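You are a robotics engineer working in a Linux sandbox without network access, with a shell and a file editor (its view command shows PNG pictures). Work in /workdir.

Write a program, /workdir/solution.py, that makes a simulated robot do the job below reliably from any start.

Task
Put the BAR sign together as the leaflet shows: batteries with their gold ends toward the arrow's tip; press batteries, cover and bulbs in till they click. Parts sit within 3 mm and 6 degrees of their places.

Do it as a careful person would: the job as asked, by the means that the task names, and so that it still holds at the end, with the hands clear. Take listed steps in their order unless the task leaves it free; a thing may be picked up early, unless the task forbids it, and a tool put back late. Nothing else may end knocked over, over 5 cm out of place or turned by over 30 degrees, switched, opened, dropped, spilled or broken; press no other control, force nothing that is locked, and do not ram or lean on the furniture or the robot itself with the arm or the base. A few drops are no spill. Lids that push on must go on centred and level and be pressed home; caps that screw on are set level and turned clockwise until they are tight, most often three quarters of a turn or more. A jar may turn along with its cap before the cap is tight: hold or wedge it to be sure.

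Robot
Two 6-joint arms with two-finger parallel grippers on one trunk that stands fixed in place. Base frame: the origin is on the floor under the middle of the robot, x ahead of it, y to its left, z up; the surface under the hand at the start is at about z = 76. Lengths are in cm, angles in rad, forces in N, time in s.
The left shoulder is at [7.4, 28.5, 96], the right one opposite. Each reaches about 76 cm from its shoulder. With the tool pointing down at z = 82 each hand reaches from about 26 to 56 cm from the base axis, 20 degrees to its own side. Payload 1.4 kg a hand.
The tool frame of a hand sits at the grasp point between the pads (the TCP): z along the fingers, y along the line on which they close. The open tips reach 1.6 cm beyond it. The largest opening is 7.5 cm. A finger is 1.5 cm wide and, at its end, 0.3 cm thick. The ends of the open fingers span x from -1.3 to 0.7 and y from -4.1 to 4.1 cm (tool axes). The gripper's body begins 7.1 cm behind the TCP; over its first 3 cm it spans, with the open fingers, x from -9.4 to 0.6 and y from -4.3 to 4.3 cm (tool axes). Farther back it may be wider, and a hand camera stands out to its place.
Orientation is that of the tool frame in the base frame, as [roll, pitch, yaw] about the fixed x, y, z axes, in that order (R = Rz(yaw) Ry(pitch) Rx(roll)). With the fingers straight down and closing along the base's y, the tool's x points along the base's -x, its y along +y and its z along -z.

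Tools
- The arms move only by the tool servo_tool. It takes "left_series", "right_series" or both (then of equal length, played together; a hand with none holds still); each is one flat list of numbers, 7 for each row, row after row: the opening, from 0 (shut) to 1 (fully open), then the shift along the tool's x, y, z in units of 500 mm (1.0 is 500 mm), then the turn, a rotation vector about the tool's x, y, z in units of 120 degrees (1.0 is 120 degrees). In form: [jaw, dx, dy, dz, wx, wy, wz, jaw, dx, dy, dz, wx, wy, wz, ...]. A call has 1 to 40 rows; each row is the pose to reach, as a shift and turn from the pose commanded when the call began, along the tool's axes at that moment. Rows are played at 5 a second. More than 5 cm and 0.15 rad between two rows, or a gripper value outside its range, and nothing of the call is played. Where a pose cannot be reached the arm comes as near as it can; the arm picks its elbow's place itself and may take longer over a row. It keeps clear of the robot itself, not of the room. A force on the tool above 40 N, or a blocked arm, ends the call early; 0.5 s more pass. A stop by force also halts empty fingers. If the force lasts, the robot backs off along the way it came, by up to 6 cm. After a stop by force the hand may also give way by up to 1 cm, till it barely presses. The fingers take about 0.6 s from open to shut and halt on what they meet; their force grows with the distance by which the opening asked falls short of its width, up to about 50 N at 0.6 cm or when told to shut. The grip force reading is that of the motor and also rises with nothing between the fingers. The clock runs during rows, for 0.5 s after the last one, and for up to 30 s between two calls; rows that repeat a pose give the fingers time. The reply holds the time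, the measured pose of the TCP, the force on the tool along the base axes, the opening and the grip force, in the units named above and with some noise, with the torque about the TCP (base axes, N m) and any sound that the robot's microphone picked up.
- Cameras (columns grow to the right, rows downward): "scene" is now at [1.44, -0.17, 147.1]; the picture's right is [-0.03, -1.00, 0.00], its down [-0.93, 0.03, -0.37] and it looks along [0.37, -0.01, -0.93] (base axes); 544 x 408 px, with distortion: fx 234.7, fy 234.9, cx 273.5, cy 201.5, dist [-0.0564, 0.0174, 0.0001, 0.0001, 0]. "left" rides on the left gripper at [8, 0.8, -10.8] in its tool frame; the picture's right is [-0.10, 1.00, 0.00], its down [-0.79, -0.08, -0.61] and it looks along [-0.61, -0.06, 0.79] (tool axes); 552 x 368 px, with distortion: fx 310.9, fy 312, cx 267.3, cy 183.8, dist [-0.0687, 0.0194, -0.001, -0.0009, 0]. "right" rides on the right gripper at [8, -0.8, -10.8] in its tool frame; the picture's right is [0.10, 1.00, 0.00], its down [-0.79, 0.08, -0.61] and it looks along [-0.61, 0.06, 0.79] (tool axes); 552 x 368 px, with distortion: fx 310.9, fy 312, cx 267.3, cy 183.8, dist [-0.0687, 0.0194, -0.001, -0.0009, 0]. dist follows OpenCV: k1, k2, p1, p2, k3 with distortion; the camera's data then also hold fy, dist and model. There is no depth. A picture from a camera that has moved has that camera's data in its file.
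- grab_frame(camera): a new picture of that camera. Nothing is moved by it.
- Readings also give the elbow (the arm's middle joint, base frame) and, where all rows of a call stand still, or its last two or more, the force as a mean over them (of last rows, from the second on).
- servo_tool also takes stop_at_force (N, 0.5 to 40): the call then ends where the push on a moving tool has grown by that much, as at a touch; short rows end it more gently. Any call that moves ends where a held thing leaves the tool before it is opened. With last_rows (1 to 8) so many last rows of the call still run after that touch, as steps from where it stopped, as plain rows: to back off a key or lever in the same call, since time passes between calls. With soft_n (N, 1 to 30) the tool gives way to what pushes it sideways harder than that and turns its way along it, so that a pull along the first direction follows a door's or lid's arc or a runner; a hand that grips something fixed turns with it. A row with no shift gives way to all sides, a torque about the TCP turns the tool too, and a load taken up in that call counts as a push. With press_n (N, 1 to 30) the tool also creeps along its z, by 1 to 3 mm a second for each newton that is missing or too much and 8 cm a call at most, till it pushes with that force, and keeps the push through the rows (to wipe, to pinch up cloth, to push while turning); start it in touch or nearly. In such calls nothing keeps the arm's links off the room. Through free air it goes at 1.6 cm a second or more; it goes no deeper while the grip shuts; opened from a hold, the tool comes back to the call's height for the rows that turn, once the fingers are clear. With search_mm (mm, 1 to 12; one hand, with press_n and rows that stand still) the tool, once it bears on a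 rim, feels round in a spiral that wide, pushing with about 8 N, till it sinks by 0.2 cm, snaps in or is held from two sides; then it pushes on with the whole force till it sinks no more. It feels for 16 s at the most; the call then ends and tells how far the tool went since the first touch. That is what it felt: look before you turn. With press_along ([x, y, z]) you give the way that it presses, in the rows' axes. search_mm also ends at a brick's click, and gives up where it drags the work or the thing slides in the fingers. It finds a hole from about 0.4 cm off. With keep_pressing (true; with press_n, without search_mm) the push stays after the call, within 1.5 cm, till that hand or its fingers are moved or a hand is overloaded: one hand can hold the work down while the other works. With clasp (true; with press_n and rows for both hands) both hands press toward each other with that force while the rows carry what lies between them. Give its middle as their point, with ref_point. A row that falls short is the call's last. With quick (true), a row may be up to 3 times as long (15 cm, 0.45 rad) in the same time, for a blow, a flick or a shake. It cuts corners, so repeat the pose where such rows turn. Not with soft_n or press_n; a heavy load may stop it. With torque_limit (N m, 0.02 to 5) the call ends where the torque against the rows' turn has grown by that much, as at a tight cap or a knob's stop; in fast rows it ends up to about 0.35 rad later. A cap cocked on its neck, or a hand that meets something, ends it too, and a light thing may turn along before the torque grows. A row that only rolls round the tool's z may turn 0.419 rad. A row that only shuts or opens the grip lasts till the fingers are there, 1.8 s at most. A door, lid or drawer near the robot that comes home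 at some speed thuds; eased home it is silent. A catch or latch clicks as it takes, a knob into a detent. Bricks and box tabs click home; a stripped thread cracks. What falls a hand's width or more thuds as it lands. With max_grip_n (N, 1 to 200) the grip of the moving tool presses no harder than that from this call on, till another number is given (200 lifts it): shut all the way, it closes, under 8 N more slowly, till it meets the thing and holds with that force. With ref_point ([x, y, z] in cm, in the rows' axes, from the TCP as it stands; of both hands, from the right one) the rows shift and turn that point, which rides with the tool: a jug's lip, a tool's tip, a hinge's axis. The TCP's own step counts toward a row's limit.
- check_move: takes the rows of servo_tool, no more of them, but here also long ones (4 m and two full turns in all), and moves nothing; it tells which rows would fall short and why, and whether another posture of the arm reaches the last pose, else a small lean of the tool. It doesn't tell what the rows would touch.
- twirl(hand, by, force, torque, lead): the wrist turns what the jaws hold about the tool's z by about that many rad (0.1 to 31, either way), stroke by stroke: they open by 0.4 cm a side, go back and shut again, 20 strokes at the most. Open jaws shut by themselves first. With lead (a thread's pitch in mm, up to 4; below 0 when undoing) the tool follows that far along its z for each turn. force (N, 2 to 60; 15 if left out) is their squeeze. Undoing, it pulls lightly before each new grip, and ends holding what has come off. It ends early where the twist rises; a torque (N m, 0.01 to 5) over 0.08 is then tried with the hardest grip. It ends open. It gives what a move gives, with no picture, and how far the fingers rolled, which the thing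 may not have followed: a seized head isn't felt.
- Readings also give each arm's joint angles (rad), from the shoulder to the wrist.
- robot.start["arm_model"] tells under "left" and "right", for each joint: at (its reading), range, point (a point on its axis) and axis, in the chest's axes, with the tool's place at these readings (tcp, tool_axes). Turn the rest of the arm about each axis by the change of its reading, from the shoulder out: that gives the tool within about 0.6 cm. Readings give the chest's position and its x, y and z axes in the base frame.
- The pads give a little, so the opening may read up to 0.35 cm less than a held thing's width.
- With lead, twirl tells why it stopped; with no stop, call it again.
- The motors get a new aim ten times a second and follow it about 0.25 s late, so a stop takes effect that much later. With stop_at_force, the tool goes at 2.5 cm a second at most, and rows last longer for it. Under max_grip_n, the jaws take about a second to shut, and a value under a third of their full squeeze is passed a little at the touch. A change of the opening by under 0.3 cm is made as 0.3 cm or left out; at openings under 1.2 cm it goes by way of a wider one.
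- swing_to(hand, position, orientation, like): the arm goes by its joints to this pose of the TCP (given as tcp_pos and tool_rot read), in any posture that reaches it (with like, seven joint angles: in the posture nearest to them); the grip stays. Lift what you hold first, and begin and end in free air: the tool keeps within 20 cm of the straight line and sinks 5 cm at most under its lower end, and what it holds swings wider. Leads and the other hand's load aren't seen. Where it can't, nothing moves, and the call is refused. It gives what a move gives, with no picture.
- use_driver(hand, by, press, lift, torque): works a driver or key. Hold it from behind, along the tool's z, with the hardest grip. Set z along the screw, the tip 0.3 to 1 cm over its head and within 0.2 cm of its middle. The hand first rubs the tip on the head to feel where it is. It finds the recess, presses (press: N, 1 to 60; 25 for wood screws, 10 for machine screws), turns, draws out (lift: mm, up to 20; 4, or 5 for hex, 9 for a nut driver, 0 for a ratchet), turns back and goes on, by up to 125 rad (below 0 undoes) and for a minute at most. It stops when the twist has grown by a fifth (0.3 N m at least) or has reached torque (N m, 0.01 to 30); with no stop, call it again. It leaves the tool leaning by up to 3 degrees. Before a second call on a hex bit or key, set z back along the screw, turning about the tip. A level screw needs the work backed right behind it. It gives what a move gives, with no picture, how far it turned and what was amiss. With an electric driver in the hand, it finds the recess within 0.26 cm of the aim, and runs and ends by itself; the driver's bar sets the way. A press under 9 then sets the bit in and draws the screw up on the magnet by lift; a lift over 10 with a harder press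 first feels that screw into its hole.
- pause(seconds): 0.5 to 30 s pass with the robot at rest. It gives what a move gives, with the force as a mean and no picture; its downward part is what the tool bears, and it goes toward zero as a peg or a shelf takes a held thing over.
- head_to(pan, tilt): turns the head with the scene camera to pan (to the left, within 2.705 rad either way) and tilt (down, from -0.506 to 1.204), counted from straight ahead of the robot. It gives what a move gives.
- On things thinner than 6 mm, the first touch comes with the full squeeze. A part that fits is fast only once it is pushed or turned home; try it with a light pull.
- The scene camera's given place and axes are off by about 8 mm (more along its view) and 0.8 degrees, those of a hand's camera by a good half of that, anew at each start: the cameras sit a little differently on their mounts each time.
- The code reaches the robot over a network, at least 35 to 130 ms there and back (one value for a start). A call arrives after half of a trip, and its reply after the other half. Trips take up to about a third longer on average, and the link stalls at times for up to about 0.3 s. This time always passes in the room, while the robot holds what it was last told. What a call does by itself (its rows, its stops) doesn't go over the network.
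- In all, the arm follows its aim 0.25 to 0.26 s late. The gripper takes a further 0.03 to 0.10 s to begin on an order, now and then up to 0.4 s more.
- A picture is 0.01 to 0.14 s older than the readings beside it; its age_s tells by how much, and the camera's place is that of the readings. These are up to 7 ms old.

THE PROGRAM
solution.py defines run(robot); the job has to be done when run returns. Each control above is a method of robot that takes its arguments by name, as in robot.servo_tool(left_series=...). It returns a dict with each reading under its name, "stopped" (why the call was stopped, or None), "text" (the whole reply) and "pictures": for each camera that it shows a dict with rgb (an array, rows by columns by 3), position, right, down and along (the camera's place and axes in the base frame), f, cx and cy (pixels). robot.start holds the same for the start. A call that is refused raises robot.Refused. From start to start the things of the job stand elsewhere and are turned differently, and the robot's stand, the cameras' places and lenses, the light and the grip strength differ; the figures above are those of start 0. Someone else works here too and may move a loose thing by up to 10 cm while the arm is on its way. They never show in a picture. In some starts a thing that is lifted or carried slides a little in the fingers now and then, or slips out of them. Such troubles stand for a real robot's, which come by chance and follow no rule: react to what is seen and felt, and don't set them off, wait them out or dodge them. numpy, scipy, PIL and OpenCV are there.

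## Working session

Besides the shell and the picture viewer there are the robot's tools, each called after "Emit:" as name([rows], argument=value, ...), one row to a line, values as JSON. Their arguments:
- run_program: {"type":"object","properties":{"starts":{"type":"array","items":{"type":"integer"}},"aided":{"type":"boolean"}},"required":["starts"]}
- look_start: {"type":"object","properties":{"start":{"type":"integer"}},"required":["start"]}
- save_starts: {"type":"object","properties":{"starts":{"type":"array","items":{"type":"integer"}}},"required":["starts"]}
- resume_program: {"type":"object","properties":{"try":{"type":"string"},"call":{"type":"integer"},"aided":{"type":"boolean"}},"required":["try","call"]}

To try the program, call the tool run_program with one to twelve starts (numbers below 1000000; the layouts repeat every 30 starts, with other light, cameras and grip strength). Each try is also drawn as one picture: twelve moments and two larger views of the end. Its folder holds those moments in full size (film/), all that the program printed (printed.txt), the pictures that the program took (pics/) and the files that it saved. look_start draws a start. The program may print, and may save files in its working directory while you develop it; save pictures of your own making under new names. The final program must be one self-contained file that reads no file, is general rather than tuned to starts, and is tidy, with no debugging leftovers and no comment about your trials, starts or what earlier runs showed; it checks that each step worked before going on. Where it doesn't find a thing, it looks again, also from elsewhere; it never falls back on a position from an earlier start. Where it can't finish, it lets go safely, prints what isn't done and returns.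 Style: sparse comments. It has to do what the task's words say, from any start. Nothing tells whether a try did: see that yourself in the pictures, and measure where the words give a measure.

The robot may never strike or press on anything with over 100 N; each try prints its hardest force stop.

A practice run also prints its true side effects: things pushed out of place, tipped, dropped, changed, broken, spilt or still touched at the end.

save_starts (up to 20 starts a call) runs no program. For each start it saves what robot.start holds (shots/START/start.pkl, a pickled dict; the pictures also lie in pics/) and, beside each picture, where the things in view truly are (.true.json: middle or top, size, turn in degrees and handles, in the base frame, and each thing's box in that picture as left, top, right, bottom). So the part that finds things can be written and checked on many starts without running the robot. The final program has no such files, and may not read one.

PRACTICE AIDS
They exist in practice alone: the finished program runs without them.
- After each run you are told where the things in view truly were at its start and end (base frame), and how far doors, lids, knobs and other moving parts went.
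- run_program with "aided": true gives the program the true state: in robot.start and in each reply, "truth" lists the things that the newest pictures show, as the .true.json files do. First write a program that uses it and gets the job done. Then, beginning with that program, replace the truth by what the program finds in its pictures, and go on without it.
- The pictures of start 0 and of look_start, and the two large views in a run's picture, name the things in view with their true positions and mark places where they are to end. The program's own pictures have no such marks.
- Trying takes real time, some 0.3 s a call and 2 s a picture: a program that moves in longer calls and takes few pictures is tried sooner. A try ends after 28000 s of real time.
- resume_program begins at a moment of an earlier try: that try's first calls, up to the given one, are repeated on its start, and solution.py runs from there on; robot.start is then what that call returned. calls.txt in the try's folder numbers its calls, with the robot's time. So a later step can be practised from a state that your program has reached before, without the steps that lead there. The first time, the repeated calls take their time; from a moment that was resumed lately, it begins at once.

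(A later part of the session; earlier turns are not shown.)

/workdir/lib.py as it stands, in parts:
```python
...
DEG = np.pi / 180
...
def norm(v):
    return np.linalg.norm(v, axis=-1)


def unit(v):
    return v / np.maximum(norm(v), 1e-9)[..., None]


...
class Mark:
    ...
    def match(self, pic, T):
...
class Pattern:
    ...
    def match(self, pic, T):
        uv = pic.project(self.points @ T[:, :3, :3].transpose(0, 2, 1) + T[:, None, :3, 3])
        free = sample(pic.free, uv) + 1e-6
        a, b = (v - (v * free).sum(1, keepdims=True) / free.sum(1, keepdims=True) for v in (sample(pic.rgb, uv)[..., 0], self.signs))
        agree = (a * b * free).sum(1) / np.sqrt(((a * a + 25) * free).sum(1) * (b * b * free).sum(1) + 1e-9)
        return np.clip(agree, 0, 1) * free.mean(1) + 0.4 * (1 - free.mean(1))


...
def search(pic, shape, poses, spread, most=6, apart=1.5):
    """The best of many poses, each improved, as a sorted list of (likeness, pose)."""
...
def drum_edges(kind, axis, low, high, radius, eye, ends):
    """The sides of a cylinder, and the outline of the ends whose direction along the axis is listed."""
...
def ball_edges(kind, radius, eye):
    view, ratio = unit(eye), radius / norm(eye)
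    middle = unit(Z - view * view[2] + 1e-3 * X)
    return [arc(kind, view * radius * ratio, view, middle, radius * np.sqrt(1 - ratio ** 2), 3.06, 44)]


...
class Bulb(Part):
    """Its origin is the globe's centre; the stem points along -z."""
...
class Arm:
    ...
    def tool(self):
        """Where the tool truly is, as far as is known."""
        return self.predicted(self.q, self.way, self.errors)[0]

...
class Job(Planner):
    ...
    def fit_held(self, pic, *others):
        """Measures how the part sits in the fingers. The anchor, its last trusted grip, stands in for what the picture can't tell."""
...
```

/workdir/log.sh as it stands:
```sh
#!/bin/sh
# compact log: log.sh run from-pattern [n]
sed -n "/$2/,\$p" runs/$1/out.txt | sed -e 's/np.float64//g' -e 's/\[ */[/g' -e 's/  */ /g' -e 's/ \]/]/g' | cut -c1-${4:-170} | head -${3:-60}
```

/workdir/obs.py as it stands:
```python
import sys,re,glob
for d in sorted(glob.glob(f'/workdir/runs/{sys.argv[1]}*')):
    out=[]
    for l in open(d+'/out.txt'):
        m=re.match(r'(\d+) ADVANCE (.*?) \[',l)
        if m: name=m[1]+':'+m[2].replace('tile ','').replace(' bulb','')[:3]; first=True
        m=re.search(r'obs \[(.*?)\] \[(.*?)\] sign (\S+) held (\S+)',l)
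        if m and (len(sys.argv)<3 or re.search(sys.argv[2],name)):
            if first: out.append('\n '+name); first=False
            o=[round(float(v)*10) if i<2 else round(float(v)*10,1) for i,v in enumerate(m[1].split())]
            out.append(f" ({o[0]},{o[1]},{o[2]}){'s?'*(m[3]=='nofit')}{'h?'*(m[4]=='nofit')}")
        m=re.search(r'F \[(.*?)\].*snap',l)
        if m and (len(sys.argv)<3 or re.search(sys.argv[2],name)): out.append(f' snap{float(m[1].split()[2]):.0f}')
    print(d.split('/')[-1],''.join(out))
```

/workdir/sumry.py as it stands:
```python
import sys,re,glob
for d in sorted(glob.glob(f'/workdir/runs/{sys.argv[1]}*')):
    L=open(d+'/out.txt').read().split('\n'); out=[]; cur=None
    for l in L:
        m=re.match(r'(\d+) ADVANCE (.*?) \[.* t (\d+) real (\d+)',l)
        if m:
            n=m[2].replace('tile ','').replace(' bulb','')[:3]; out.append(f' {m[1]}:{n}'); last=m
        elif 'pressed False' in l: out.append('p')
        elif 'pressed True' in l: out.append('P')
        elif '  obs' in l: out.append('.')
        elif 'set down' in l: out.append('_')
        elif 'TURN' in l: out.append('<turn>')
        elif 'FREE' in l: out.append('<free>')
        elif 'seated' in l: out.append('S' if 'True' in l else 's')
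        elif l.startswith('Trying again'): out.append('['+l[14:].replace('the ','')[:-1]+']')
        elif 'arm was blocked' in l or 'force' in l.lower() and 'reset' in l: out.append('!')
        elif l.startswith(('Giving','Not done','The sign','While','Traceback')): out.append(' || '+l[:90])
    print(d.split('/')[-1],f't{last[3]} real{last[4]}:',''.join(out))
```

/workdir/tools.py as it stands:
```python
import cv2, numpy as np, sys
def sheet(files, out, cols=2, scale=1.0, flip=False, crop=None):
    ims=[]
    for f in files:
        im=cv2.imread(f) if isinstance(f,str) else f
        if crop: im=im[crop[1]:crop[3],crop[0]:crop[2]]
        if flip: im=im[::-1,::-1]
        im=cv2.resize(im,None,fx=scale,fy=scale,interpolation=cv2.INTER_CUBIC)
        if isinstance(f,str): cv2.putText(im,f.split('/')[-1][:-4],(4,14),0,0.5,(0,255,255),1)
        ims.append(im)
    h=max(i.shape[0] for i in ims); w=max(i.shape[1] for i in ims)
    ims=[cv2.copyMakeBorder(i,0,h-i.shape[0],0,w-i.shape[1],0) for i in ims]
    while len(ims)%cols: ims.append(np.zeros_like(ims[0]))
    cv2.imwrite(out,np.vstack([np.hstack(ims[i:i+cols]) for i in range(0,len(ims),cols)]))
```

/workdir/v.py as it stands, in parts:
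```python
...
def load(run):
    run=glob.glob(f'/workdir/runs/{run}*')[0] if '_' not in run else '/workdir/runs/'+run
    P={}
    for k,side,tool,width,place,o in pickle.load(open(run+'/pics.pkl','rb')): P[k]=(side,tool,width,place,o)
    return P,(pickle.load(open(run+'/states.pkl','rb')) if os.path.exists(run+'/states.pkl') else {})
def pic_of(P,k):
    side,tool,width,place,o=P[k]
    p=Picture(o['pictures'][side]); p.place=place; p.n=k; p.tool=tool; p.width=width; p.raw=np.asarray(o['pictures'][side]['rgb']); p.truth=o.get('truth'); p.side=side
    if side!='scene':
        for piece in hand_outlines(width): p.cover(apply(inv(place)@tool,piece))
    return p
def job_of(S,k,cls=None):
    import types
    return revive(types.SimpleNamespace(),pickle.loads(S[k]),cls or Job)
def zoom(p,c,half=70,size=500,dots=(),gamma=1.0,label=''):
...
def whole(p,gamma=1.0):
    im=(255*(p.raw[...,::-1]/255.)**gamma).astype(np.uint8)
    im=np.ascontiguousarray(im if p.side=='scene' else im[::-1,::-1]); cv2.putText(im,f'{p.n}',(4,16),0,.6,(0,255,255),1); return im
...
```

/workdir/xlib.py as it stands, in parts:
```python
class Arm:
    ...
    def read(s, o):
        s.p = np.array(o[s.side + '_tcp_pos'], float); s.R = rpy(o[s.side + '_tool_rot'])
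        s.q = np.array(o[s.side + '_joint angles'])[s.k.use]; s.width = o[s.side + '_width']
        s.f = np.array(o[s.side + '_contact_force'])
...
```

Emit:
run_program(starts=[8,5,12,2], aided=true)

```text
start 8: the program ran to its end; ended at 97 s after 50 calls; force stops 0; side effects: none; picture: runs/025_start8/film.png
truly, at the start (base frame, cm): cream letter tile middle [71.5, -25.9, 78.2], turned 61.0 degrees; yellow letter tile middle [62.3, -30.5, 78.2], turned -82.0 degrees; teal letter tile middle [65.2, -49.8, 78.0], turned 27.0 degrees; yellow globe bulb middle [48.9, -26.5, 79.9], turned -90.0 degrees; yellow globe bulb middle [54.7, -26.5, 79.9], turned -90.0 degrees; white globe bulb middle [48.9, -38.5, 79.9], turned -90.0 degrees; white globe bulb middle [54.7, -38.5, 79.9], turned -90.0 degrees; yellow globe bulb middle [54.7, -32.5, 79.9], turned -90.0 degrees; yellow globe bulb middle [54.7, -44.5, 79.9], turned -90.0 degrees; white globe bulb middle [48.9, -44.5, 79.9], turned -90.0 degrees; yellow globe bulb middle [48.9, -32.5, 79.9], turned -90.0 degrees; battery middle [43.4, 12.4, 77.3], turned -154.0 degrees; battery middle [39.7, 21.7, 76.7], turned 122.0 degrees; battery cover middle [76.4, -44.4, 78.0], turned 85.0 degrees; blunt pencil middle [47.5, -70.1, 76.4], turned -91.0 degrees; blunt pencil middle [49.7, -70.1, 76.4], turned -90.0 degrees
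truly, at the end (base frame, cm): cream letter tile middle [71.5, -25.9, 78.2], turned 61.0 degrees; yellow letter tile middle [62.3, -30.5, 78.2], turned -82.0 degrees; teal letter tile middle [65.2, -49.8, 78.0], turned 27.0 degrees; yellow globe bulb middle [48.9, -26.5, 79.9], turned -90.0 degrees; yellow globe bulb middle [54.7, -26.5, 79.9], turned -90.0 degrees; white globe bulb middle [48.9, -38.5, 79.9], turned -90.0 degrees; white globe bulb middle [54.7, -38.5, 79.9], turned -90.0 degrees; yellow globe bulb middle [54.7, -32.5, 79.9], turned -90.0 degrees; yellow globe bulb middle [54.7, -44.5, 79.9], turned -90.0 degrees; white globe bulb middle [48.9, -44.5, 79.9], turned -90.0 degrees; yellow globe bulb middle [48.9, -32.5, 79.9], turned -90.0 degrees; battery middle [43.2, 12.5, 77.3], turned -154.0 degrees; battery middle [39.7, 21.7, 76.7], turned 122.0 degrees; battery cover middle [76.4, -44.4, 78.0], turned 85.0 degrees; teal t-shirt middle [34.1, 63.9, 79.1], its own corners (two of the hem, then the upper outer ends) [[30.9, 62.8, 76.9], [33.5, 62.1, 76.1], [39.9, 55.3, 76.1], [31.4, 73.9, 76.2]], the middle of its top edge [38.5, 65.6, 76.2], 21% lying open; folded booklet middle [56.0, 53.0, 76.1], turned 5.0 degrees
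truly, parts that move: coin tube rack slides from 0 (shut) to 40 (open) mm: -0 at the start, -0 to -0 on the way, -0 at the end

start 5: the program ran to its end; ended at 956 s after 515 calls; force stops 0; side effects: none; picture: runs/025_start5/film.png
truly, at the start (base frame, cm): cream letter tile middle [71.3, -33.0, 78.2], turned -177.0 degrees; yellow letter tile middle [62.3, -27.9, 78.2], turned 156.0 degrees; teal letter tile middle [61.7, -45.0, 78.2], turned -90.0 degrees; yellow globe bulb middle [48.9, -26.5, 79.9], turned -90.0 degrees; yellow globe bulb middle [54.7, -26.5, 79.9], turned -90.0 degrees; white globe bulb middle [48.9, -38.5, 79.9], turned -90.0 degrees; white globe bulb middle [54.7, -38.5, 79.9], turned -90.0 degrees; yellow globe bulb middle [54.7, -32.5, 79.9], turned -90.0 degrees; yellow globe bulb middle [54.7, -44.5, 79.9], turned -90.0 degrees; white globe bulb middle [48.9, -44.5, 79.9], turned -90.0 degrees; yellow globe bulb middle [48.9, -32.5, 79.9], turned -90.0 degrees; battery middle [48.7, 12.0, 77.9], turned -90.0 degrees; battery middle [43.3, 17.5, 76.7], turned 85.0 degrees; battery cover middle [70.1, -49.5, 78.1], turned -4.0 degrees; arrow sign middle [61.0, 9.9, 78.8], turned -90.0 degrees; green project board middle [60.5, -10.5, 77.5], turned -90.0 degrees
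truly, at the end (base frame, cm): cream letter tile middle [60.9, 15.9, 80.0], turned -90.0 degrees; yellow letter tile middle [60.9, 10.5, 80.0], turned -90.0 degrees; teal letter tile middle [60.9, 5.1, 80.0], turned -90.0 degrees; yellow globe bulb middle [48.9, -26.5, 79.9], turned -90.0 degrees; yellow globe bulb middle [60.7, -2.4, 80.1], turned -138.0 degrees; white globe bulb middle [61.0, -0.1, 81.2], turned -75.0 degrees; white globe bulb middle [66.0, 10.1, 81.2], turned 30.0 degrees; yellow globe bulb middle [34.9, -44.9, 78.0], turned -104.0 degrees; yellow globe bulb middle [54.7, -44.5, 79.9], turned -90.0 degrees; white globe bulb middle [56.0, 10.1, 81.2], turned -42.0 degrees; yellow globe bulb middle [48.9, -32.5, 79.9], turned -90.0 degrees; battery cover middle [61.0, 23.4, 80.1], turned 90.0 degrees; teal t-shirt middle [34.1, 63.9, 79.1], its own corners (two of the hem, then the upper outer ends) [[30.9, 62.8, 76.9], [33.5, 62.1, 76.1], [39.9, 55.3, 76.1], [31.4, 73.9, 76.2]], the middle of its top edge [38.5, 65.6, 76.2], 21% lying open; folded booklet middle [56.0, 53.0, 76.1], turned 5.0 degrees; blunt pencil middle [47.5, -70.1, 76.4], turned -91.0 degrees; top left desk drawer middle [35.5, 59.6, 59.5], slid to 0.0 (shut 0.0, open 29.7)
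truly, parts that move: coin tube rack slides from 0 (shut) to 40 (open) mm: -0 at the start, -0 to -0 on the way, -0 at the end; top right desk drawer slides from 0 (shut) to 297 (open) mm: 0 at the start, 0 to 0 on the way, 0 at the end; top left desk drawer slides from 0 (shut) to 297 (open) mm: 0 at the start, 0 to 0 on the way, 0 at the end

start 12: the program ran to its end; ended at 1122 s after 650 calls; force stops 0; side effects: none; picture: runs/025_start12/film.png
truly, at the start (base frame, cm): cream letter tile middle [61.4, -16.0, 78.2], turned -128.0 degrees; yellow letter tile middle [71.8, -15.3, 78.2], turned 160.0 degrees; teal letter tile middle [64.8, -38.9, 78.2], turned 3.0 degrees; yellow globe bulb middle [48.9, -16.5, 79.9], turned -90.0 degrees; yellow globe bulb middle [54.7, -16.5, 79.9], turned -90.0 degrees; white globe bulb middle [48.9, -28.5, 79.9], turned -90.0 degrees; white globe bulb middle [54.7, -28.5, 79.9], turned -90.0 degrees; yellow globe bulb middle [54.7, -22.5, 79.9], turned -90.0 degrees; yellow globe bulb middle [54.7, -34.5, 79.9], turned -90.0 degrees; white globe bulb middle [48.9, -34.5, 79.9], turned -90.0 degrees; yellow globe bulb middle [48.9, -22.5, 79.9], turned -90.0 degrees; battery middle [46.3, 20.7, 77.9], turned 68.0 degrees; battery middle [41.0, 34.9, 76.7], turned -175.0 degrees; battery cover middle [73.7, -35.5, 78.2], turned -102.0 degrees; blunt pencil middle [47.5, -60.1, 76.4], turned -91.0 degrees; blunt pencil middle [49.7, -60.1, 76.4], turned -90.0 degrees
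truly, at the end (base frame, cm): cream letter tile middle [60.9, 25.9, 80.0], turned -90.0 degrees; yellow letter tile middle [60.9, 20.5, 80.0], turned -90.0 degrees; teal letter tile middle [60.9, 15.1, 80.0], turned -90.0 degrees; yellow globe bulb middle [66.9, 10.5, 81.2], turned -60.0 degrees; yellow globe bulb middle [66.0, 28.6, 81.2], turned -14.0 degrees; white globe bulb middle [60.9, 9.9, 81.2], turned -29.0 degrees; white globe bulb middle [66.0, 20.1, 81.2], turned -14.0 degrees; yellow globe bulb middle [60.9, 5.1, 81.2], turned -60.0 degrees; yellow globe bulb middle [56.0, 28.6, 81.2], turned 0.0 degrees; white globe bulb middle [56.0, 20.1, 81.2], turned 0.0 degrees; yellow globe bulb middle [54.9, 10.5, 81.2], turned -44.0 degrees; battery cover middle [61.0, 33.4, 80.1], turned -90.0 degrees; teal t-shirt middle [34.1, 73.9, 79.1], its own corners (two of the hem, then the upper outer ends) [[30.9, 72.8, 76.9], [33.5, 72.1, 76.1], [39.9, 65.3, 76.1], [31.4, 83.9, 76.2]], the middle of its top edge [38.5, 75.6, 76.2], 21% lying open; blunt pencil middle [47.5, -60.1, 76.4], turned -91.0 degrees; blunt pencil middle [49.7, -60.1, 76.4], turned -90.0 degrees; top right desk drawer middle [35.5, -52.0, 59.5], slid to 0.0 (shut 0.0, open 29.7)
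truly, parts that move: coin tube rack slides from 0 (shut) to 40 (open) mm: -0 at the start, -0 to -0 on the way, -0 at the end; coin sorter crank turns from 0 (shut) to 360 (open) degrees: -0 at the start, -0 to -0 on the way, -0 at the end; top right desk drawer slides from 0 (shut) to 297 (open) mm: 0 at the start, 0 to 0 on the way, 0 at the end

start 2: the program ran to its end; ended at 909 s after 517 calls; force stops 0; side effects: none; picture: runs/025_start2/film.png
truly, at the start (base frame, cm): cream letter tile middle [56.7, -32.0, 78.2], turned -90.0 degrees; yellow letter tile middle [62.4, -23.8, 78.2], turned 58.0 degrees; teal letter tile middle [57.9, -41.6, 78.2], turned -141.0 degrees; yellow globe bulb middle [43.9, -21.5, 79.9], turned -90.0 degrees; yellow globe bulb middle [49.7, -21.5, 79.9], turned -90.0 degrees; white globe bulb middle [43.9, -33.5, 79.9], turned -90.0 degrees; white globe bulb middle [49.7, -33.5, 79.9], turned -90.0 degrees; yellow globe bulb middle [49.7, -27.5, 79.9], turned -90.0 degrees; yellow globe bulb middle [49.7, -39.5, 79.9], turned -90.0 degrees; white globe bulb middle [43.9, -39.5, 79.9], turned -90.0 degrees; yellow globe bulb middle [43.9, -27.5, 79.9], turned -90.0 degrees; battery middle [43.7, 17.0, 77.9], turned -90.0 degrees; battery middle [35.5, 22.1, 76.7], turned 91.0 degrees; battery cover middle [69.8, -40.9, 78.2], turned -80.0 degrees; green project board middle [55.5, -5.5, 77.5], turned -90.0 degrees; arrow sign middle [56.0, 14.9, 78.8], turned -90.0 degrees
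truly, at the end (base frame, cm): cream letter tile middle [55.9, 20.9, 80.0], turned -90.0 degrees; yellow letter tile middle [55.9, 15.5, 80.0], turned -90.0 degrees; teal letter tile middle [55.9, 10.1, 80.0], turned -90.0 degrees; yellow globe bulb middle [60.9, 23.6, 81.2], turned 151.0 degrees; yellow globe bulb middle [62.0, 5.5, 81.2], turned -61.0 degrees; white globe bulb middle [56.0, 4.9, 81.2], turned 1.0 degrees; white globe bulb middle [60.9, 15.1, 81.2], turned -28.0 degrees; yellow globe bulb middle [56.1, 0.1, 81.2], turned -59.0 degrees; yellow globe bulb middle [50.9, 23.6, 81.2], turned -175.0 degrees; white globe bulb middle [50.9, 15.1, 81.2], turned -18.0 degrees; yellow globe bulb middle [50.0, 5.5, 81.2], turned -14.0 degrees; battery cover middle [55.8, 28.4, 80.1], turned 91.0 degrees; teal t-shirt middle [29.1, 68.9, 79.1], its own corners (two of the hem, then the upper outer ends) [[25.9, 67.8, 76.9], [28.5, 67.1, 76.1], [34.9, 60.3, 76.1], [26.4, 78.9, 76.2]], the middle of its top edge [33.5, 70.6, 76.2], 21% lying open; blunt pencil middle [42.5, -65.1, 76.4], turned -91.0 degrees; blunt pencil middle [44.7, -65.1, 76.4], turned -90.0 degrees; folded booklet middle [51.0, 58.0, 76.1], turned 5.0 degrees
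truly, parts that move: coin tube rack slides from 0 (shut) to 40 (open) mm: -0 at the start, -0 to -0 on the way, -0 at the end; coin sorter crank turns from 0 (shut) to 360 (open) degrees: -0 at the start, -0 to -0 on the way, -0 at the end
```

```bash
cd /workdir && python3 sumry.py 025
```

```text
025_start12 t1062 real1321:  31:bat...P 56:bat...P 76:cov_ 95:cov...P 116:B_ 135:B...S 154:A_ 170:A...S 189:R_ 204:R...S 223:whi_ 241:whi...P 262:whi_ 279:whi...P 300:whi_ 317:whi............p...p....p...p[white bulb does not go in]_ 415:whi...P 437:yel_ 454:yel[yellow bulb is not where it was] 462:yel.....P 491:yel...P 515:yel...P 538:yel_ 554:yel.........P 593:yel_ 610:yel.........P || The sign is assembled.
025_start2 t861 real1062:  31:bat...P 56:bat...P 76:cov_ 97:cov...P 118:B_ 135:B_ 150:B......S 176:A_ 191:A...S 210:R_ 225:R...S 244:whi_ 264:whi...P 285:whi.......P 318:whi_ 337:whi...P 358:yel...P 383:yel_ 400:yel...P 421:yel...P 444:yel.....P 472:yel_ 489:yel.....P || The sign is assembled.
025_start5 t916 real1042:  31:bat_ 51:bat_ 66:bat...P 86:bat...P 105:cov_ 126:cov...P 147:B<free>_ 166:B_ 180:B...S 200:A_ 215:A...S 235:R_ 250:R...S 269:whi_ 286:whi...P 308:whi....P 333:whi_ 349:whi.....P 377:yel[yellow bulb needs another grip] 387:yel[yellow bulb needs another grip] 394:yel[yellow bulb needs another grip] 403:yel[yellow bulb needs another grip] 414:yel[yellow bulb needs another grip] 425:yel[yellow bulb needs another grip] 432:yel[yellow bulb needs another grip] 439:yel[yellow bulb needs another grip] 448:yel[sign is not where it was]_ 475:yel[sign is not where it was]_ 496:yel[sign is not where it was]_[there is no place for yellow bulb]_[there is no place for yellow bulb]_[there is no place for yellow bulb]_[there is no place for yellow bulb]_[there is no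 place for yellow bulb]_[there is no place for yellow bulb]_[there is no place for yellow bulb] || Giving up: the yellow bulb is not in its place._ || While withdrawing: there is no place for the yellow bulb._ || While withdrawing: there is no place for the yellow bulb. || Not done: yellow bulb, yellow bulb, yellow bulb, yellow bulb, yellow bulb
025_start8 t62 real57:  30:bat_[there is no place for battery]_[there is no place for battery]_[there is no place for battery]_[there is no place for battery]_[there is no place for battery]_[there is no place for battery]_[there is no place for battery]_[there is no place for battery]_[there is no place for battery]_[there is no place for battery]_[there is no place for battery]_[there is no place for battery]_[there is no place for battery]_[there is no place for battery]_[there is no place for battery]_[there is no place for battery]_[there is no place for battery]_[there is no place for battery] || Giving up: the battery is not in its place._ || While withdrawing: there is no place for the battery._ || While withdrawing: there is no place for the battery. || Not done: battery, battery, cover, tile B, tile A, tile R, white bulb, white bulb, white b
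```

```bash
cd /workdir && ./log.sh 025_start8 '^30 ADVANCE' 14 190; ./log.sh 025_start5 '^377 ADVANCE' 12 190;  ./log.sh 025_start5 '^439 ADVANCE' 60 150 | grep -v "REVIEW\|board"| head -42; python3 obs.py 025_start12 'whi|yel';  python3 obs.py 025_start2 'whi|yel|B'
```

```text
30 ADVANCE battery [-13.27 1.49] t 62 real 57
33 spot battery 62/0.91 [43.61 12.77 77.47] y25 t18 T[43.4, 12.4, 77.3] y-154 t24
35 spot battery 62/0.91 [38.32 21.36 76.64] y122 t2 T[39.7, 21.7, 76.7] y122 t0
35 plan battery 13.1 left tilt 35 span 1.4 direct True
37 spot battery 57/0.84 [42.41 12.18 77.36] y-154 t11 T[43.4, 12.4, 77.3] y-154 t24
39 spot battery 60/0.88 [42.24 12.1 77.25] y-154 t17 T[43.4, 12.4, 77.3] y-154 t24
40 landed [0.03 -0.01 -0.01]
43 held 20/0.95 d[-0.19 -0.01 -0.15] [-0. -0.7 -0.2] w1.29 at [-0.02 -0.01 1.]
43 set down 
Trying again: there is no place for the battery.
43 set down 
Trying again: there is no place for the battery.
43 set down 
Trying again: there is no place for the battery.
377 ADVANCE yellow bulb [9.6 6.] t 641 real 795
380 spot yellow bulb 49/0.94 [54.83 -28.41 80.76] y-75 t0 T[54.7, -26.5, 79.9] y-90 t0
380 plan yellow bulb 20.6 right tilt 55 span 2.5 direct True
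382 spot yellow bulb 21/0.88 [55.9 -28.11 80.66] y102 t76 T[54.7, -26.5, 79.9] y-90 t0
384 spot yellow bulb 28/0.97 [54.68 -28.31 80.63] y-28 t76 T[54.7, -26.5, 79.9] y-90 t0
Trying again: the yellow bulb needs another grip.
385 REVIEW
387 board [60.64 -12.43 77.2] y-90 t0 sign [60.68 8.38 77.2] y-90 t0
387 ADVANCE yellow bulb [9.6 6.] t 668 real 817
389 spot yellow bulb 51/0.98 [54.84 -28.39 80.71] y-84 t0 T[54.7, -26.5, 79.9] y-90 t0
389 plan yellow bulb 21.0 right tilt 55 span 2.5 direct True
391 spot yellow bulb 17/0.71 [55.92 -28.22 80.69] y67 t76 T[54.7, -26.5, 79.9] y-90 t0
439 ADVANCE yellow bulb [9.6 6.] t 788 real 916
441 spot yellow bulb 50/0.96 [54.87 -28.34 80.82] y-88 t0 T[54.7, -26.5, 79.9] y-90 t0
441 plan yellow bulb 20.7 right tilt 55 span 2.5 direct True
443 spot yellow bulb 14/0.82 [56.32 -28.18 80.6] y125 t76 T[54.7, -26.5, 79.9] y-90 t0
445 spot yellow bulb 33/0.89 [54.55 -28.35 80.46] y24 t76 T[54.7, -26.5, 79.9] y-90 t0
Trying again: the yellow bulb needs another grip.
448 ADVANCE yellow bulb [9.6 6.] t 811 real 935
450 spot yellow bulb 51/0.98 [54.84 -28.56 80.69] y-83 t1 T[54.7, -26.5, 79.9] y-90 t0
450 plan yellow bulb 21.1 right tilt 55 span 2.5 direct True
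452 spot yellow bulb 17/0.71 [55.94 -28.16 80.65] y120 t74 T[54.7, -26.5, 79.9] y-90 t0
454 spot yellow bulb 40/1.00 [54.67 -28.41 80.8] y-89 t0 T[54.7, -26.5, 79.9] y-90 t0
456 spot yellow bulb 21/0.84 [56.14 -28.13 80.66] y105 t77 T[54.7, -26.5, 79.9] y-90 t0
458 spot yellow bulb 41/0.95 [54.8 -28.34 80.91] y-91 t0 T[54.7, -26.5, 79.9] y-90 t0
459 landed [-0.06 0.09 -0.14]
462 held 30/0.77 d[0.13 -0.01 -0.2] [0.3 -3. -0.9] w2.3 at [-0.21 -0.01 0.37]
Trying again: the sign is not where it was.
465 set down 
467 held 35/0.76 d[0. 0. -0.01] [0.1 0.2 -0.2] w2.27 at [-0.15 -0.02 0.29]
473 spot yellow bulb 66/0.92 [39.78 -0.37 79.04] y76 t1 T[40.4, 1.6, 78.0] y-15 t0
475 ADVANCE yellow bulb [9.6 6.] t 875 real 996
477 spot yellow bulb 58/0.94 [40.38 -0.29 78.87] y-12 t1 T[40.4, 1.6, 78.0] y-15 t0
477 plan yellow bulb 20.9 right tilt 55 span 2.5 direct True
479 spot yellow bulb 55/0.76 [39.95 -0.12 78.93] y-0 t0 T[40.4, 1.6, 78.0] y-15 t0
480 landed [-0.22 0.06 -0.05]
483 held 40/0.83 d[-0. -0.03 -0.34] [-0.2 0.7 0.6] w2.3 at [-0.24 -0.03 0.23]
Trying again: the sign is not where it was.
486 set down 
488 held 41/0.85 d[0. 0. -0.01] [0.1 0. -0.5] w2.3 at [-0.21 -0.04 0.19]
494 spot yellow bulb 64/0.89 [39.88 -0.35 79.08] y14 t1 T[40.6, 1.7, 78.0] y-15 t0
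496 ADVANCE yellow bulb [9.6 6.] t 916 real 1042
498 spot yellow bulb 55/0.89 [40.46 -0.26 78.96] y-20 t0 T[40.6, 1.7, 78.0] y-15 t0
498 plan yellow bulb 20.6 right tilt 55 span 2.5 direct True
500 spot yellow bulb 61/0.85 [40.02 -0.31 79.03] y-10 t1 T[40.6, 1.7, 78.0] y-15 t0
501 landed [-0.02 -0.05 -0.02]
504 held 40/0.82 d[-0.12 -0.02 -0.23] [-0.4 1.6 1.2] w2.34 at [-0.37 -0.02 0.41]
Trying again: the sign is not where it was.
507 set down 
Trying again: there is no place for the yellow bulb.
508 set down 
Trying again: there is no place for the yellow bulb.
508 set down 
Trying again: there is no place for the yellow bulb.
025_start12 
 241:whi (-2,2,30.3) (0,-2,16.4) (1,-1,0.8) snap16
 279:whi (-2,1,34.4) (-1,0,17.3) (2,-1,-0.2) snap17
 317:whi (-1,-3,34.6) (-1,1,13.3) (0,0,8.7) (0,0,15.2) (0,-1,8.8) (-2,2,16.1) (-2,1,8.8) (-1,-1,14.5) (-1,-2,9.0) (0,1,13.1) (1,0,8.5) (-3,1,9.2) (-2,1,15.8) (-2,2,8.7) (-7,2,9.5) (2,-1,23.1) (1,-1,15.7) (0,0,8.7) (-4,0,9.7) (-1,0,13.4) (0,0,9.1) (-5,0,12.1)
 415:whi (-1,0,35.0) (-1,0,10.9) (2,0,0.6) snap14
 462:yel (-2,2,37.1) (1,-1,16.6) (0,-1,10.4) (0,0,15.5) (2,-1,0.3) snap16
 491:yel (-4,-2,34.9) (0,0,17.0) (2,-1,0.1) snap16
 515:yel (-1,-3,36.9) (0,-1,16.2) (6,3,0.2) snap16
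 554:yel (0,3,33.8) (0,0,16.1) (1,0,8.3) (-1,0,13.5) (1,0,8.2) (-2,0,13.8) (-1,0,8.3) (0,0,13.1) (3,-1,-1.4) snap17
 610:yel (-2,-2,34.5) (0,0,16.3) (-2,0,9.3) (0,0,14.3) (0,0,8.9) (-2,0,15.7) (-2,0,9.5) (1,-1,14.9) (2,0,-0.2) snap15
025_start2 
 150:B (-1,0,33.5) (-2,0,10.7) (-2,1,5.9) (-3,-1,9.5) (0,0,12.0) (-1,0,0.1)
 264:whi (-2,3,33.8) (-1,-1,21.1) (2,-2,0.7) snap15
 285:whi (-1,-6,34.1) (0,-2,27.0) (2,0,17.0) (0,0,8.6)s? (-3,2,14.6) (-2,-2,15.3) (0,2,0.4)s? snap15
 337:whi (0,2,35.0) (0,0,18.7) (0,-1,2.2) snap16
 358:yel (0,-3,36.2) (1,0,23.9)s? (7,4,-0.2) snap17
 400:yel (-3,4,34.3) (-1,1,19.5) (2,0,-0.5) snap18
 421:yel (2,-1,33.4) (-1,0,11.7) (1,1,0.8) snap18
 444:yel (-2,1,32.9) (-2,1,13.1) (3,0,10.1) (0,0,14.9) (1,2,0.3) snap14
 489:yel (-3,2,34.2) (-2,1,14.3) (-1,0,9.7) (-1,-2,15.3) (2,0,-0.0) snap17
```

```bash
cd /workdir && ./log.sh 025_start12 '^317 ADVANCE' 14 220 | grep "held\|obs"; python3 - <<'E'
from v import *
ims=[]
for run,ks in (('025_start5',(382,384,464)),('025_start12',(329,332,339))):
    P,S=load(run)
    for k in ks:
        k=min(P,key=lambda c:abs(c-k)); p=pic_of(P,k)
        ims.append(whole(p,.8) if run[-1]=='5' else cv2.resize(zoom(p,(275,150),60,368,gamma=.7),(368,368)))
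ims[3:]=[np.pad(i,((0,0),(0,184),(0,0))) for i in ims[3:]]
cv2.imwrite('v/a.png',np.vstack([np.hstack(ims[:3]),np.hstack(ims[3:])]))
E
```

```text
324 held 44/0.90 d[-0.05 0.01 0.02] [0.8 -2.7 -0.5] w2.4 at [-0.34 0.01 0.67]
326 obs [-0.11 -0.26 3.46] [-0.3 0.4 0.] sign 381/0.95 held 40/0.82 d[0.01 -0.01 -0.02] [0.4 0.2 -0.2] w2.4 T[55.7, 20.0, 84.9] y-29 t2
328 obs [-0.13 0.1 1.33] [0.9 0.1 -0.1] sign 367/0.92 held 42/0.86 d[0. 0.01 -0.01] [-0.7 0. 0.4] w2.4 T[55.7, 20.3, 82.7] y-29 t3
331 obs [0.02 -0.03 0.87] [-0.4 0.7 0.4] sign 228/0.91 held 29/0.72 d[-0. 0. 0.02] [0.7 0.4 -0.4] w2.4 T[55.8, 20.2, 82.3] y-29 t2
334 obs [-0.04 0. 1.52] [0.5 0.1 -0.2] sign 369/0.93 held 40/0.78 d[0.01 -0.01 -0.04] [-0.4 -0. 0.2] w2.4 T[55.8, 20.2, 82.9] y-30 t2
337 obs [0.02 -0.12 0.88] [-1. -0.3 0.2] sign 235/0.87 held 35/0.83 d[-0.01 0. 0.03] [0.4 -0.2 -0.2] w2.4 T[55.8, 20.1, 82.3] y-29 t1
340 obs [-0.18 0.15 1.61] [0.6 0.4 -0.] sign 362/0.92 held 43/0.84 d[0.01 0. -0.04] [-0.4 0.5 0.2] w2.4 T[55.7, 20.4, 83.0] y-29 t2
343 obs [-0.19 0.07 0.88] [-0.4 -0.2 0.2] sign 171/0.90 held 30/0.75 d[-0.02 -0. 0.06] [0.1 -0.5 -0.1] w2.4 T[55.6, 20.3, 82.3] y-29 t2
346 obs [-0.07 -0.1 1.45] [0.6 0.6 -0.3] sign 338/0.92 held 41/0.82 d[0.01 -0. -0.05] [-0.2 0.5 0.1] w2.4 T[55.7, 20.1, 82.8] y-30 t2
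349 obs [-0.1 -0.2 0.9] [-0. 0.4 0.1] sign 234/0.90 held 36/0.86 d[-0. -0. 0.01] [-0.1 0.4 0.] w2.4 T[55.7, 20.0, 82.3] y-29 t2
```

View /workdir/v/a.png

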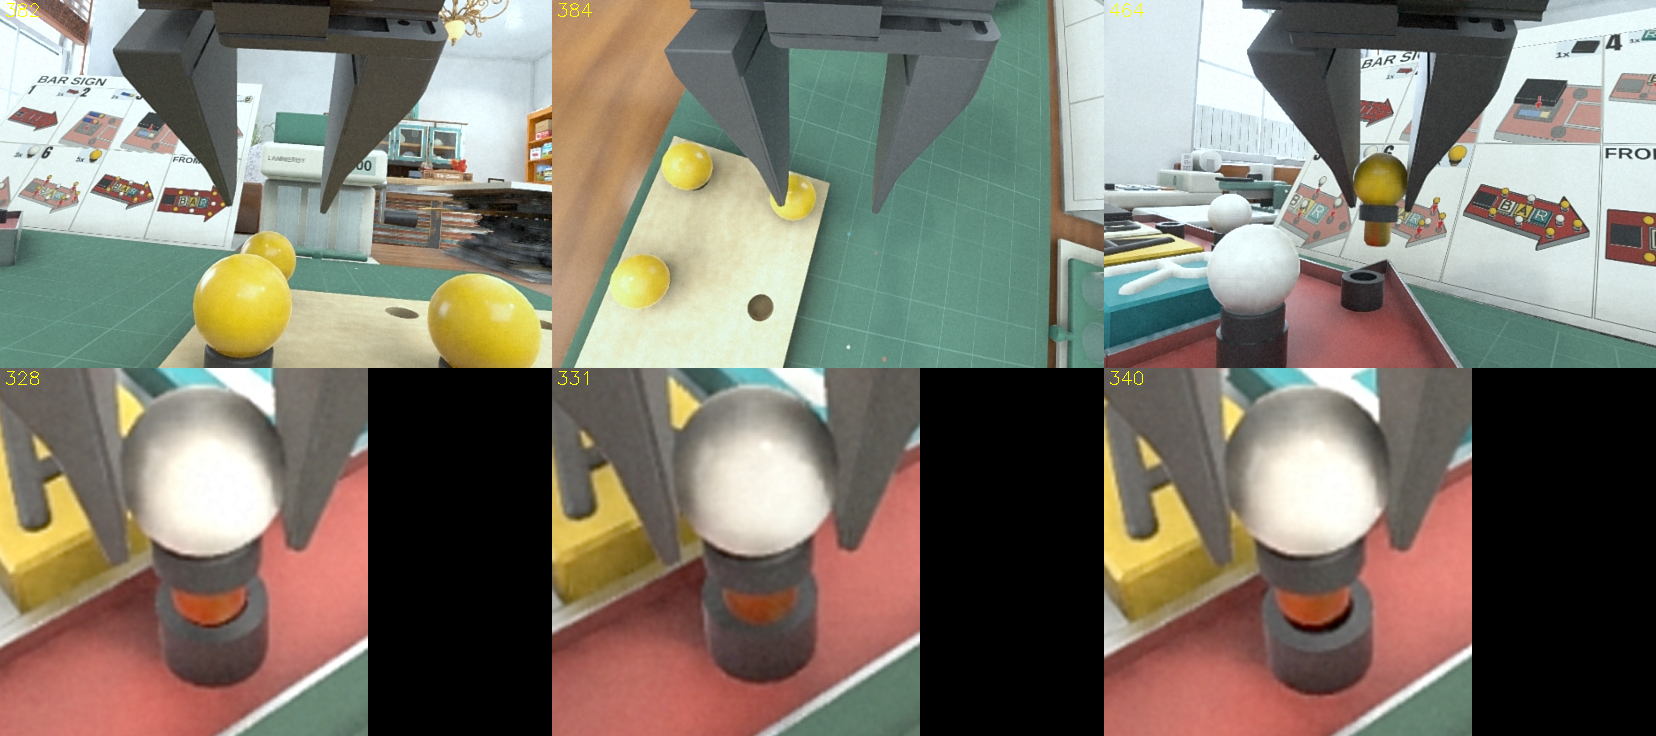

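```bash
cd /workdir && cat > t28.py <<'E'
from v import *
import re
def cases(run,pat='bulb'):
    txt=open(f'runs/{run}/out.txt').read().split('ADVANCE ')
    for blk in txt[1:]:
        if not re.match('.*?'+pat,blk.split('\n')[0]) or 'pressed True' not in blk: continue
        obs=[(int(m[1]),np.array(m[2].split(),float),np.array(m[3].split(','),float)) for m in re.finditer(r'(?m)^(\d+) +obs \[(.*?)\].* T\[(.*?)\]',blk)]
        held=int(re.search(r'(?m)^(\d+) +held',blk)[1])
        yield blk[:3],held,obs
if __name__=='__main__':
  for run in sys.argv[1:]:
    P,S=load(run)
    for name,held,obs in cases(run):
        p=pic_of(P,obs[0][0]); j=job_of(S,obs[0][0]); ray=unit((j.arm.tool@j.grip-p.place)[:3,3]); side=unit(np.cross(Z,ray)); up=np.cross(ray,side)
        e=np.array([o-(T-obs[-1][2]) for k,o,T in obs])
        print(run[4:],held,name,f'view {np.arccos(-ray[2])/DEG:.0f} depth',np.round(e@ray*10,1)[[0,1,-1]],'up',np.round(e@up*10,1)[[0,1,-1]],'side',np.round(e@side*10,1)[[0,1,-1]])
E
python3 t28.py 025_start12 025_start2 025_start5
```

```text
start12 248 whi view 68 depth [0.8 1.3 0.8] up [1.7 0.9 1.2] side [ 0.6  0.5 -0.2]
start12 286 whi view 64 depth [2.5 2.1 2.1] up [0.6 1.4 0.8] side [ 0.4 -0.   0.1]
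start12 423 whi view 48 depth [1.2 1.3 0.7] up [1.1 1.  1.4] side [0.3 0.3 0.2]
start12 471 yel view 82 depth [0.2 1.6 2.7] up [1.1 0.8 0.7] side [ 0.   0.6 -0.4]
start12 501 yel view 68 depth [1.6 2.4 1.9] up [0.5 1.  0.9] side [ 0.4  0.  -0.5]
start12 524 yel view 80 depth [1.6 2.  6.2] up [1.2 0.5 1.3] side [ 0.5  0.2 -0.5]
start12 561 yel view 55 depth [3.  3.6 3.4] up [0.6 0.2 0.7] side [-0.1  0.1 -0.4]
start12 617 yel view 49 depth [2.8 2.4 1.7] up [0.5 1.1 1.2] side [-0.5 -0.1  0.1]
start2 271 whi view 62 depth [0.8 0.9 1.5] up [1.3 1.7 1.6] side [ 0.3 -0.3 -1. ]
start2 294 whi view 67 depth [2.  1.5 0.6] up [1.  1.7 0.7] side [-0.3 -0.7  1.5]
start2 344 whi view 49 depth [-2.3 -0.9 -1.2] up [2.  1.5 1.8] side [ 0.2 -0.5 -0.9]
start2 369 yel view 79 depth [1.3 1.4 7.5] up [1.5 0.2 1.2] side [-0.6  0.4 -0.7]
start2 407 yel view 60 depth [2.9 2.3 2.1] up [-0.3  0.8  0.6] side [-0.8  0.3 -0.1]
start2 430 yel view 61 depth [0.9 0.2 1. ] up [2.1 2.1 1.4] side [-0.7  0.1 -0.2]
start2 452 yel view 59 depth [2.2 2.  1.4] up [1.2 1.3 1.2] side [-0.4 -0.6  0.2]
start2 496 yel view 44 depth [0.4 0.4 1.1] up [0.7 0.8 1.1] side [0.  1.1 0.6]
start5 294 whi view 81 depth [-0.2  0.4  0.7] up [0.7 0.9 1.1] side [-0.4 -0.9 -0. ]
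start5 317 whi view 76 depth [2.  2.2 2. ] up [2.2 2.6 1.9] side [-0.8 -0.4  0. ]
start5 357 whi view 59 depth [2.6 1.7 1.8] up [0.5 1.5 1.2] side [-0.3  0.3 -0.2]
```

```bash
cd /workdir && cat > t29.py <<'E'
from t28 import *
import pickle
C=[]
for run in ('025_start12','025_start2','025_start5'):
    P,S=load(run)
    for name,held,obs in cases(run):
        ks=[held]+[o[0] for o in obs[:2]]
        pics=[pic_of(P,k) for k in ks]; places=[job_of(S,min(c for c in S if c>k)).place for k in ks[1:]]
        C.append((name,[S[k] for k in ks],pics,places,[T-obs[-1][2]+(0,0,.08) for k,o,T in obs[:2]]))
    del P
def trial(label,R=1.238,collar=.87,stem=.57,foot=-2.82,col=-1.77):
    def edges(self, eye):
        edges = drum_edges('dark', Z, col, -1.15, collar, eye, [-1])
        edges += drum_edges('crease', Z, foot, col - 0.3, stem, eye, [-1])
        shown = [norm(np.cross(e[1], unit(e[1] - eye))) > 1.35 for e in edges]
        globe = ball_edges('pale' if self.colour == 'white' else self.colour, R, eye)
        return globe + [(e[0],) + tuple(a[m] for a in e[1:]) for e, m in zip(edges, shown)]
    Bulb.edges=edges; E=[]
    for name,states,pics,places,trues in C:
        j=job_of({0:states[0]},0); f=j.fit_held(pics[0],j.grip); g=anchor=j.grip; e=[]
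        for st,p,place,true in zip(states[1:],pics[1:],places,trues):
            j=job_of({0:st},0); j.grip,j.anchor=g,anchor; f=j.fit_held(p); g=j.grip
            ray=unit((j.part.pose-p.place)[:3,3]); side=unit(np.cross(Z,ray)); up=np.cross(ray,side)
            d=(j.part.pose-place)[:3,3]-true; e.append([d@ray*10,d@up*10,f.share if f else 0,f.swell if f else 0])
        E.append([name=='whi',*np.mean(e,0)])
    E=np.array(E); w=E[:,0]>0
    print(label,'white',E[w,1:].mean(0),'sd',E[w,1].std().round(2),'yellow',E[~w,1:].mean(0),'sd',E[~w,1].std().round(2))
trial('base'); trial('R1.21',R=1.21); trial('R1.21 c.85',R=1.21,collar=.85); trial('+foot',R=1.215,collar=.85,foot=-2.76);trial('+col',R=1.215,collar=.85,foot=-2.76,col=-1.73); trial('+stem',R=1.215,collar=.85,foot=-2.76,stem=.54)
E
python3 t29.py
```

```text
base white [1.45 0.62 0.88 0.09] sd 1.14 yellow [2.1  0.18 0.84 0.05] sd 0.93
R1.21 white [0.08 0.63 0.85 0.17] sd 0.91 yellow [0.16 0.2  0.85 0.04] sd 0.95
R1.21 c.85 white [0.04 0.62 0.87 0.27] sd 1.16 yellow [0.94 0.16 0.83 0.22] sd 1.63
+foot white [0.39 0.6  0.86 0.2 ] sd 0.74 yellow [0.62 0.13 0.83 0.07] sd 1.06
+col white [0.19 0.53 0.88 0.25] sd 0.97 yellow [0.09 0.13 0.84 0.16] sd 0.9
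+stem white [0.23 0.6  0.82 0.15] sd 0.74 yellow [0.22 0.18 0.82 0.03] sd 0.94
```

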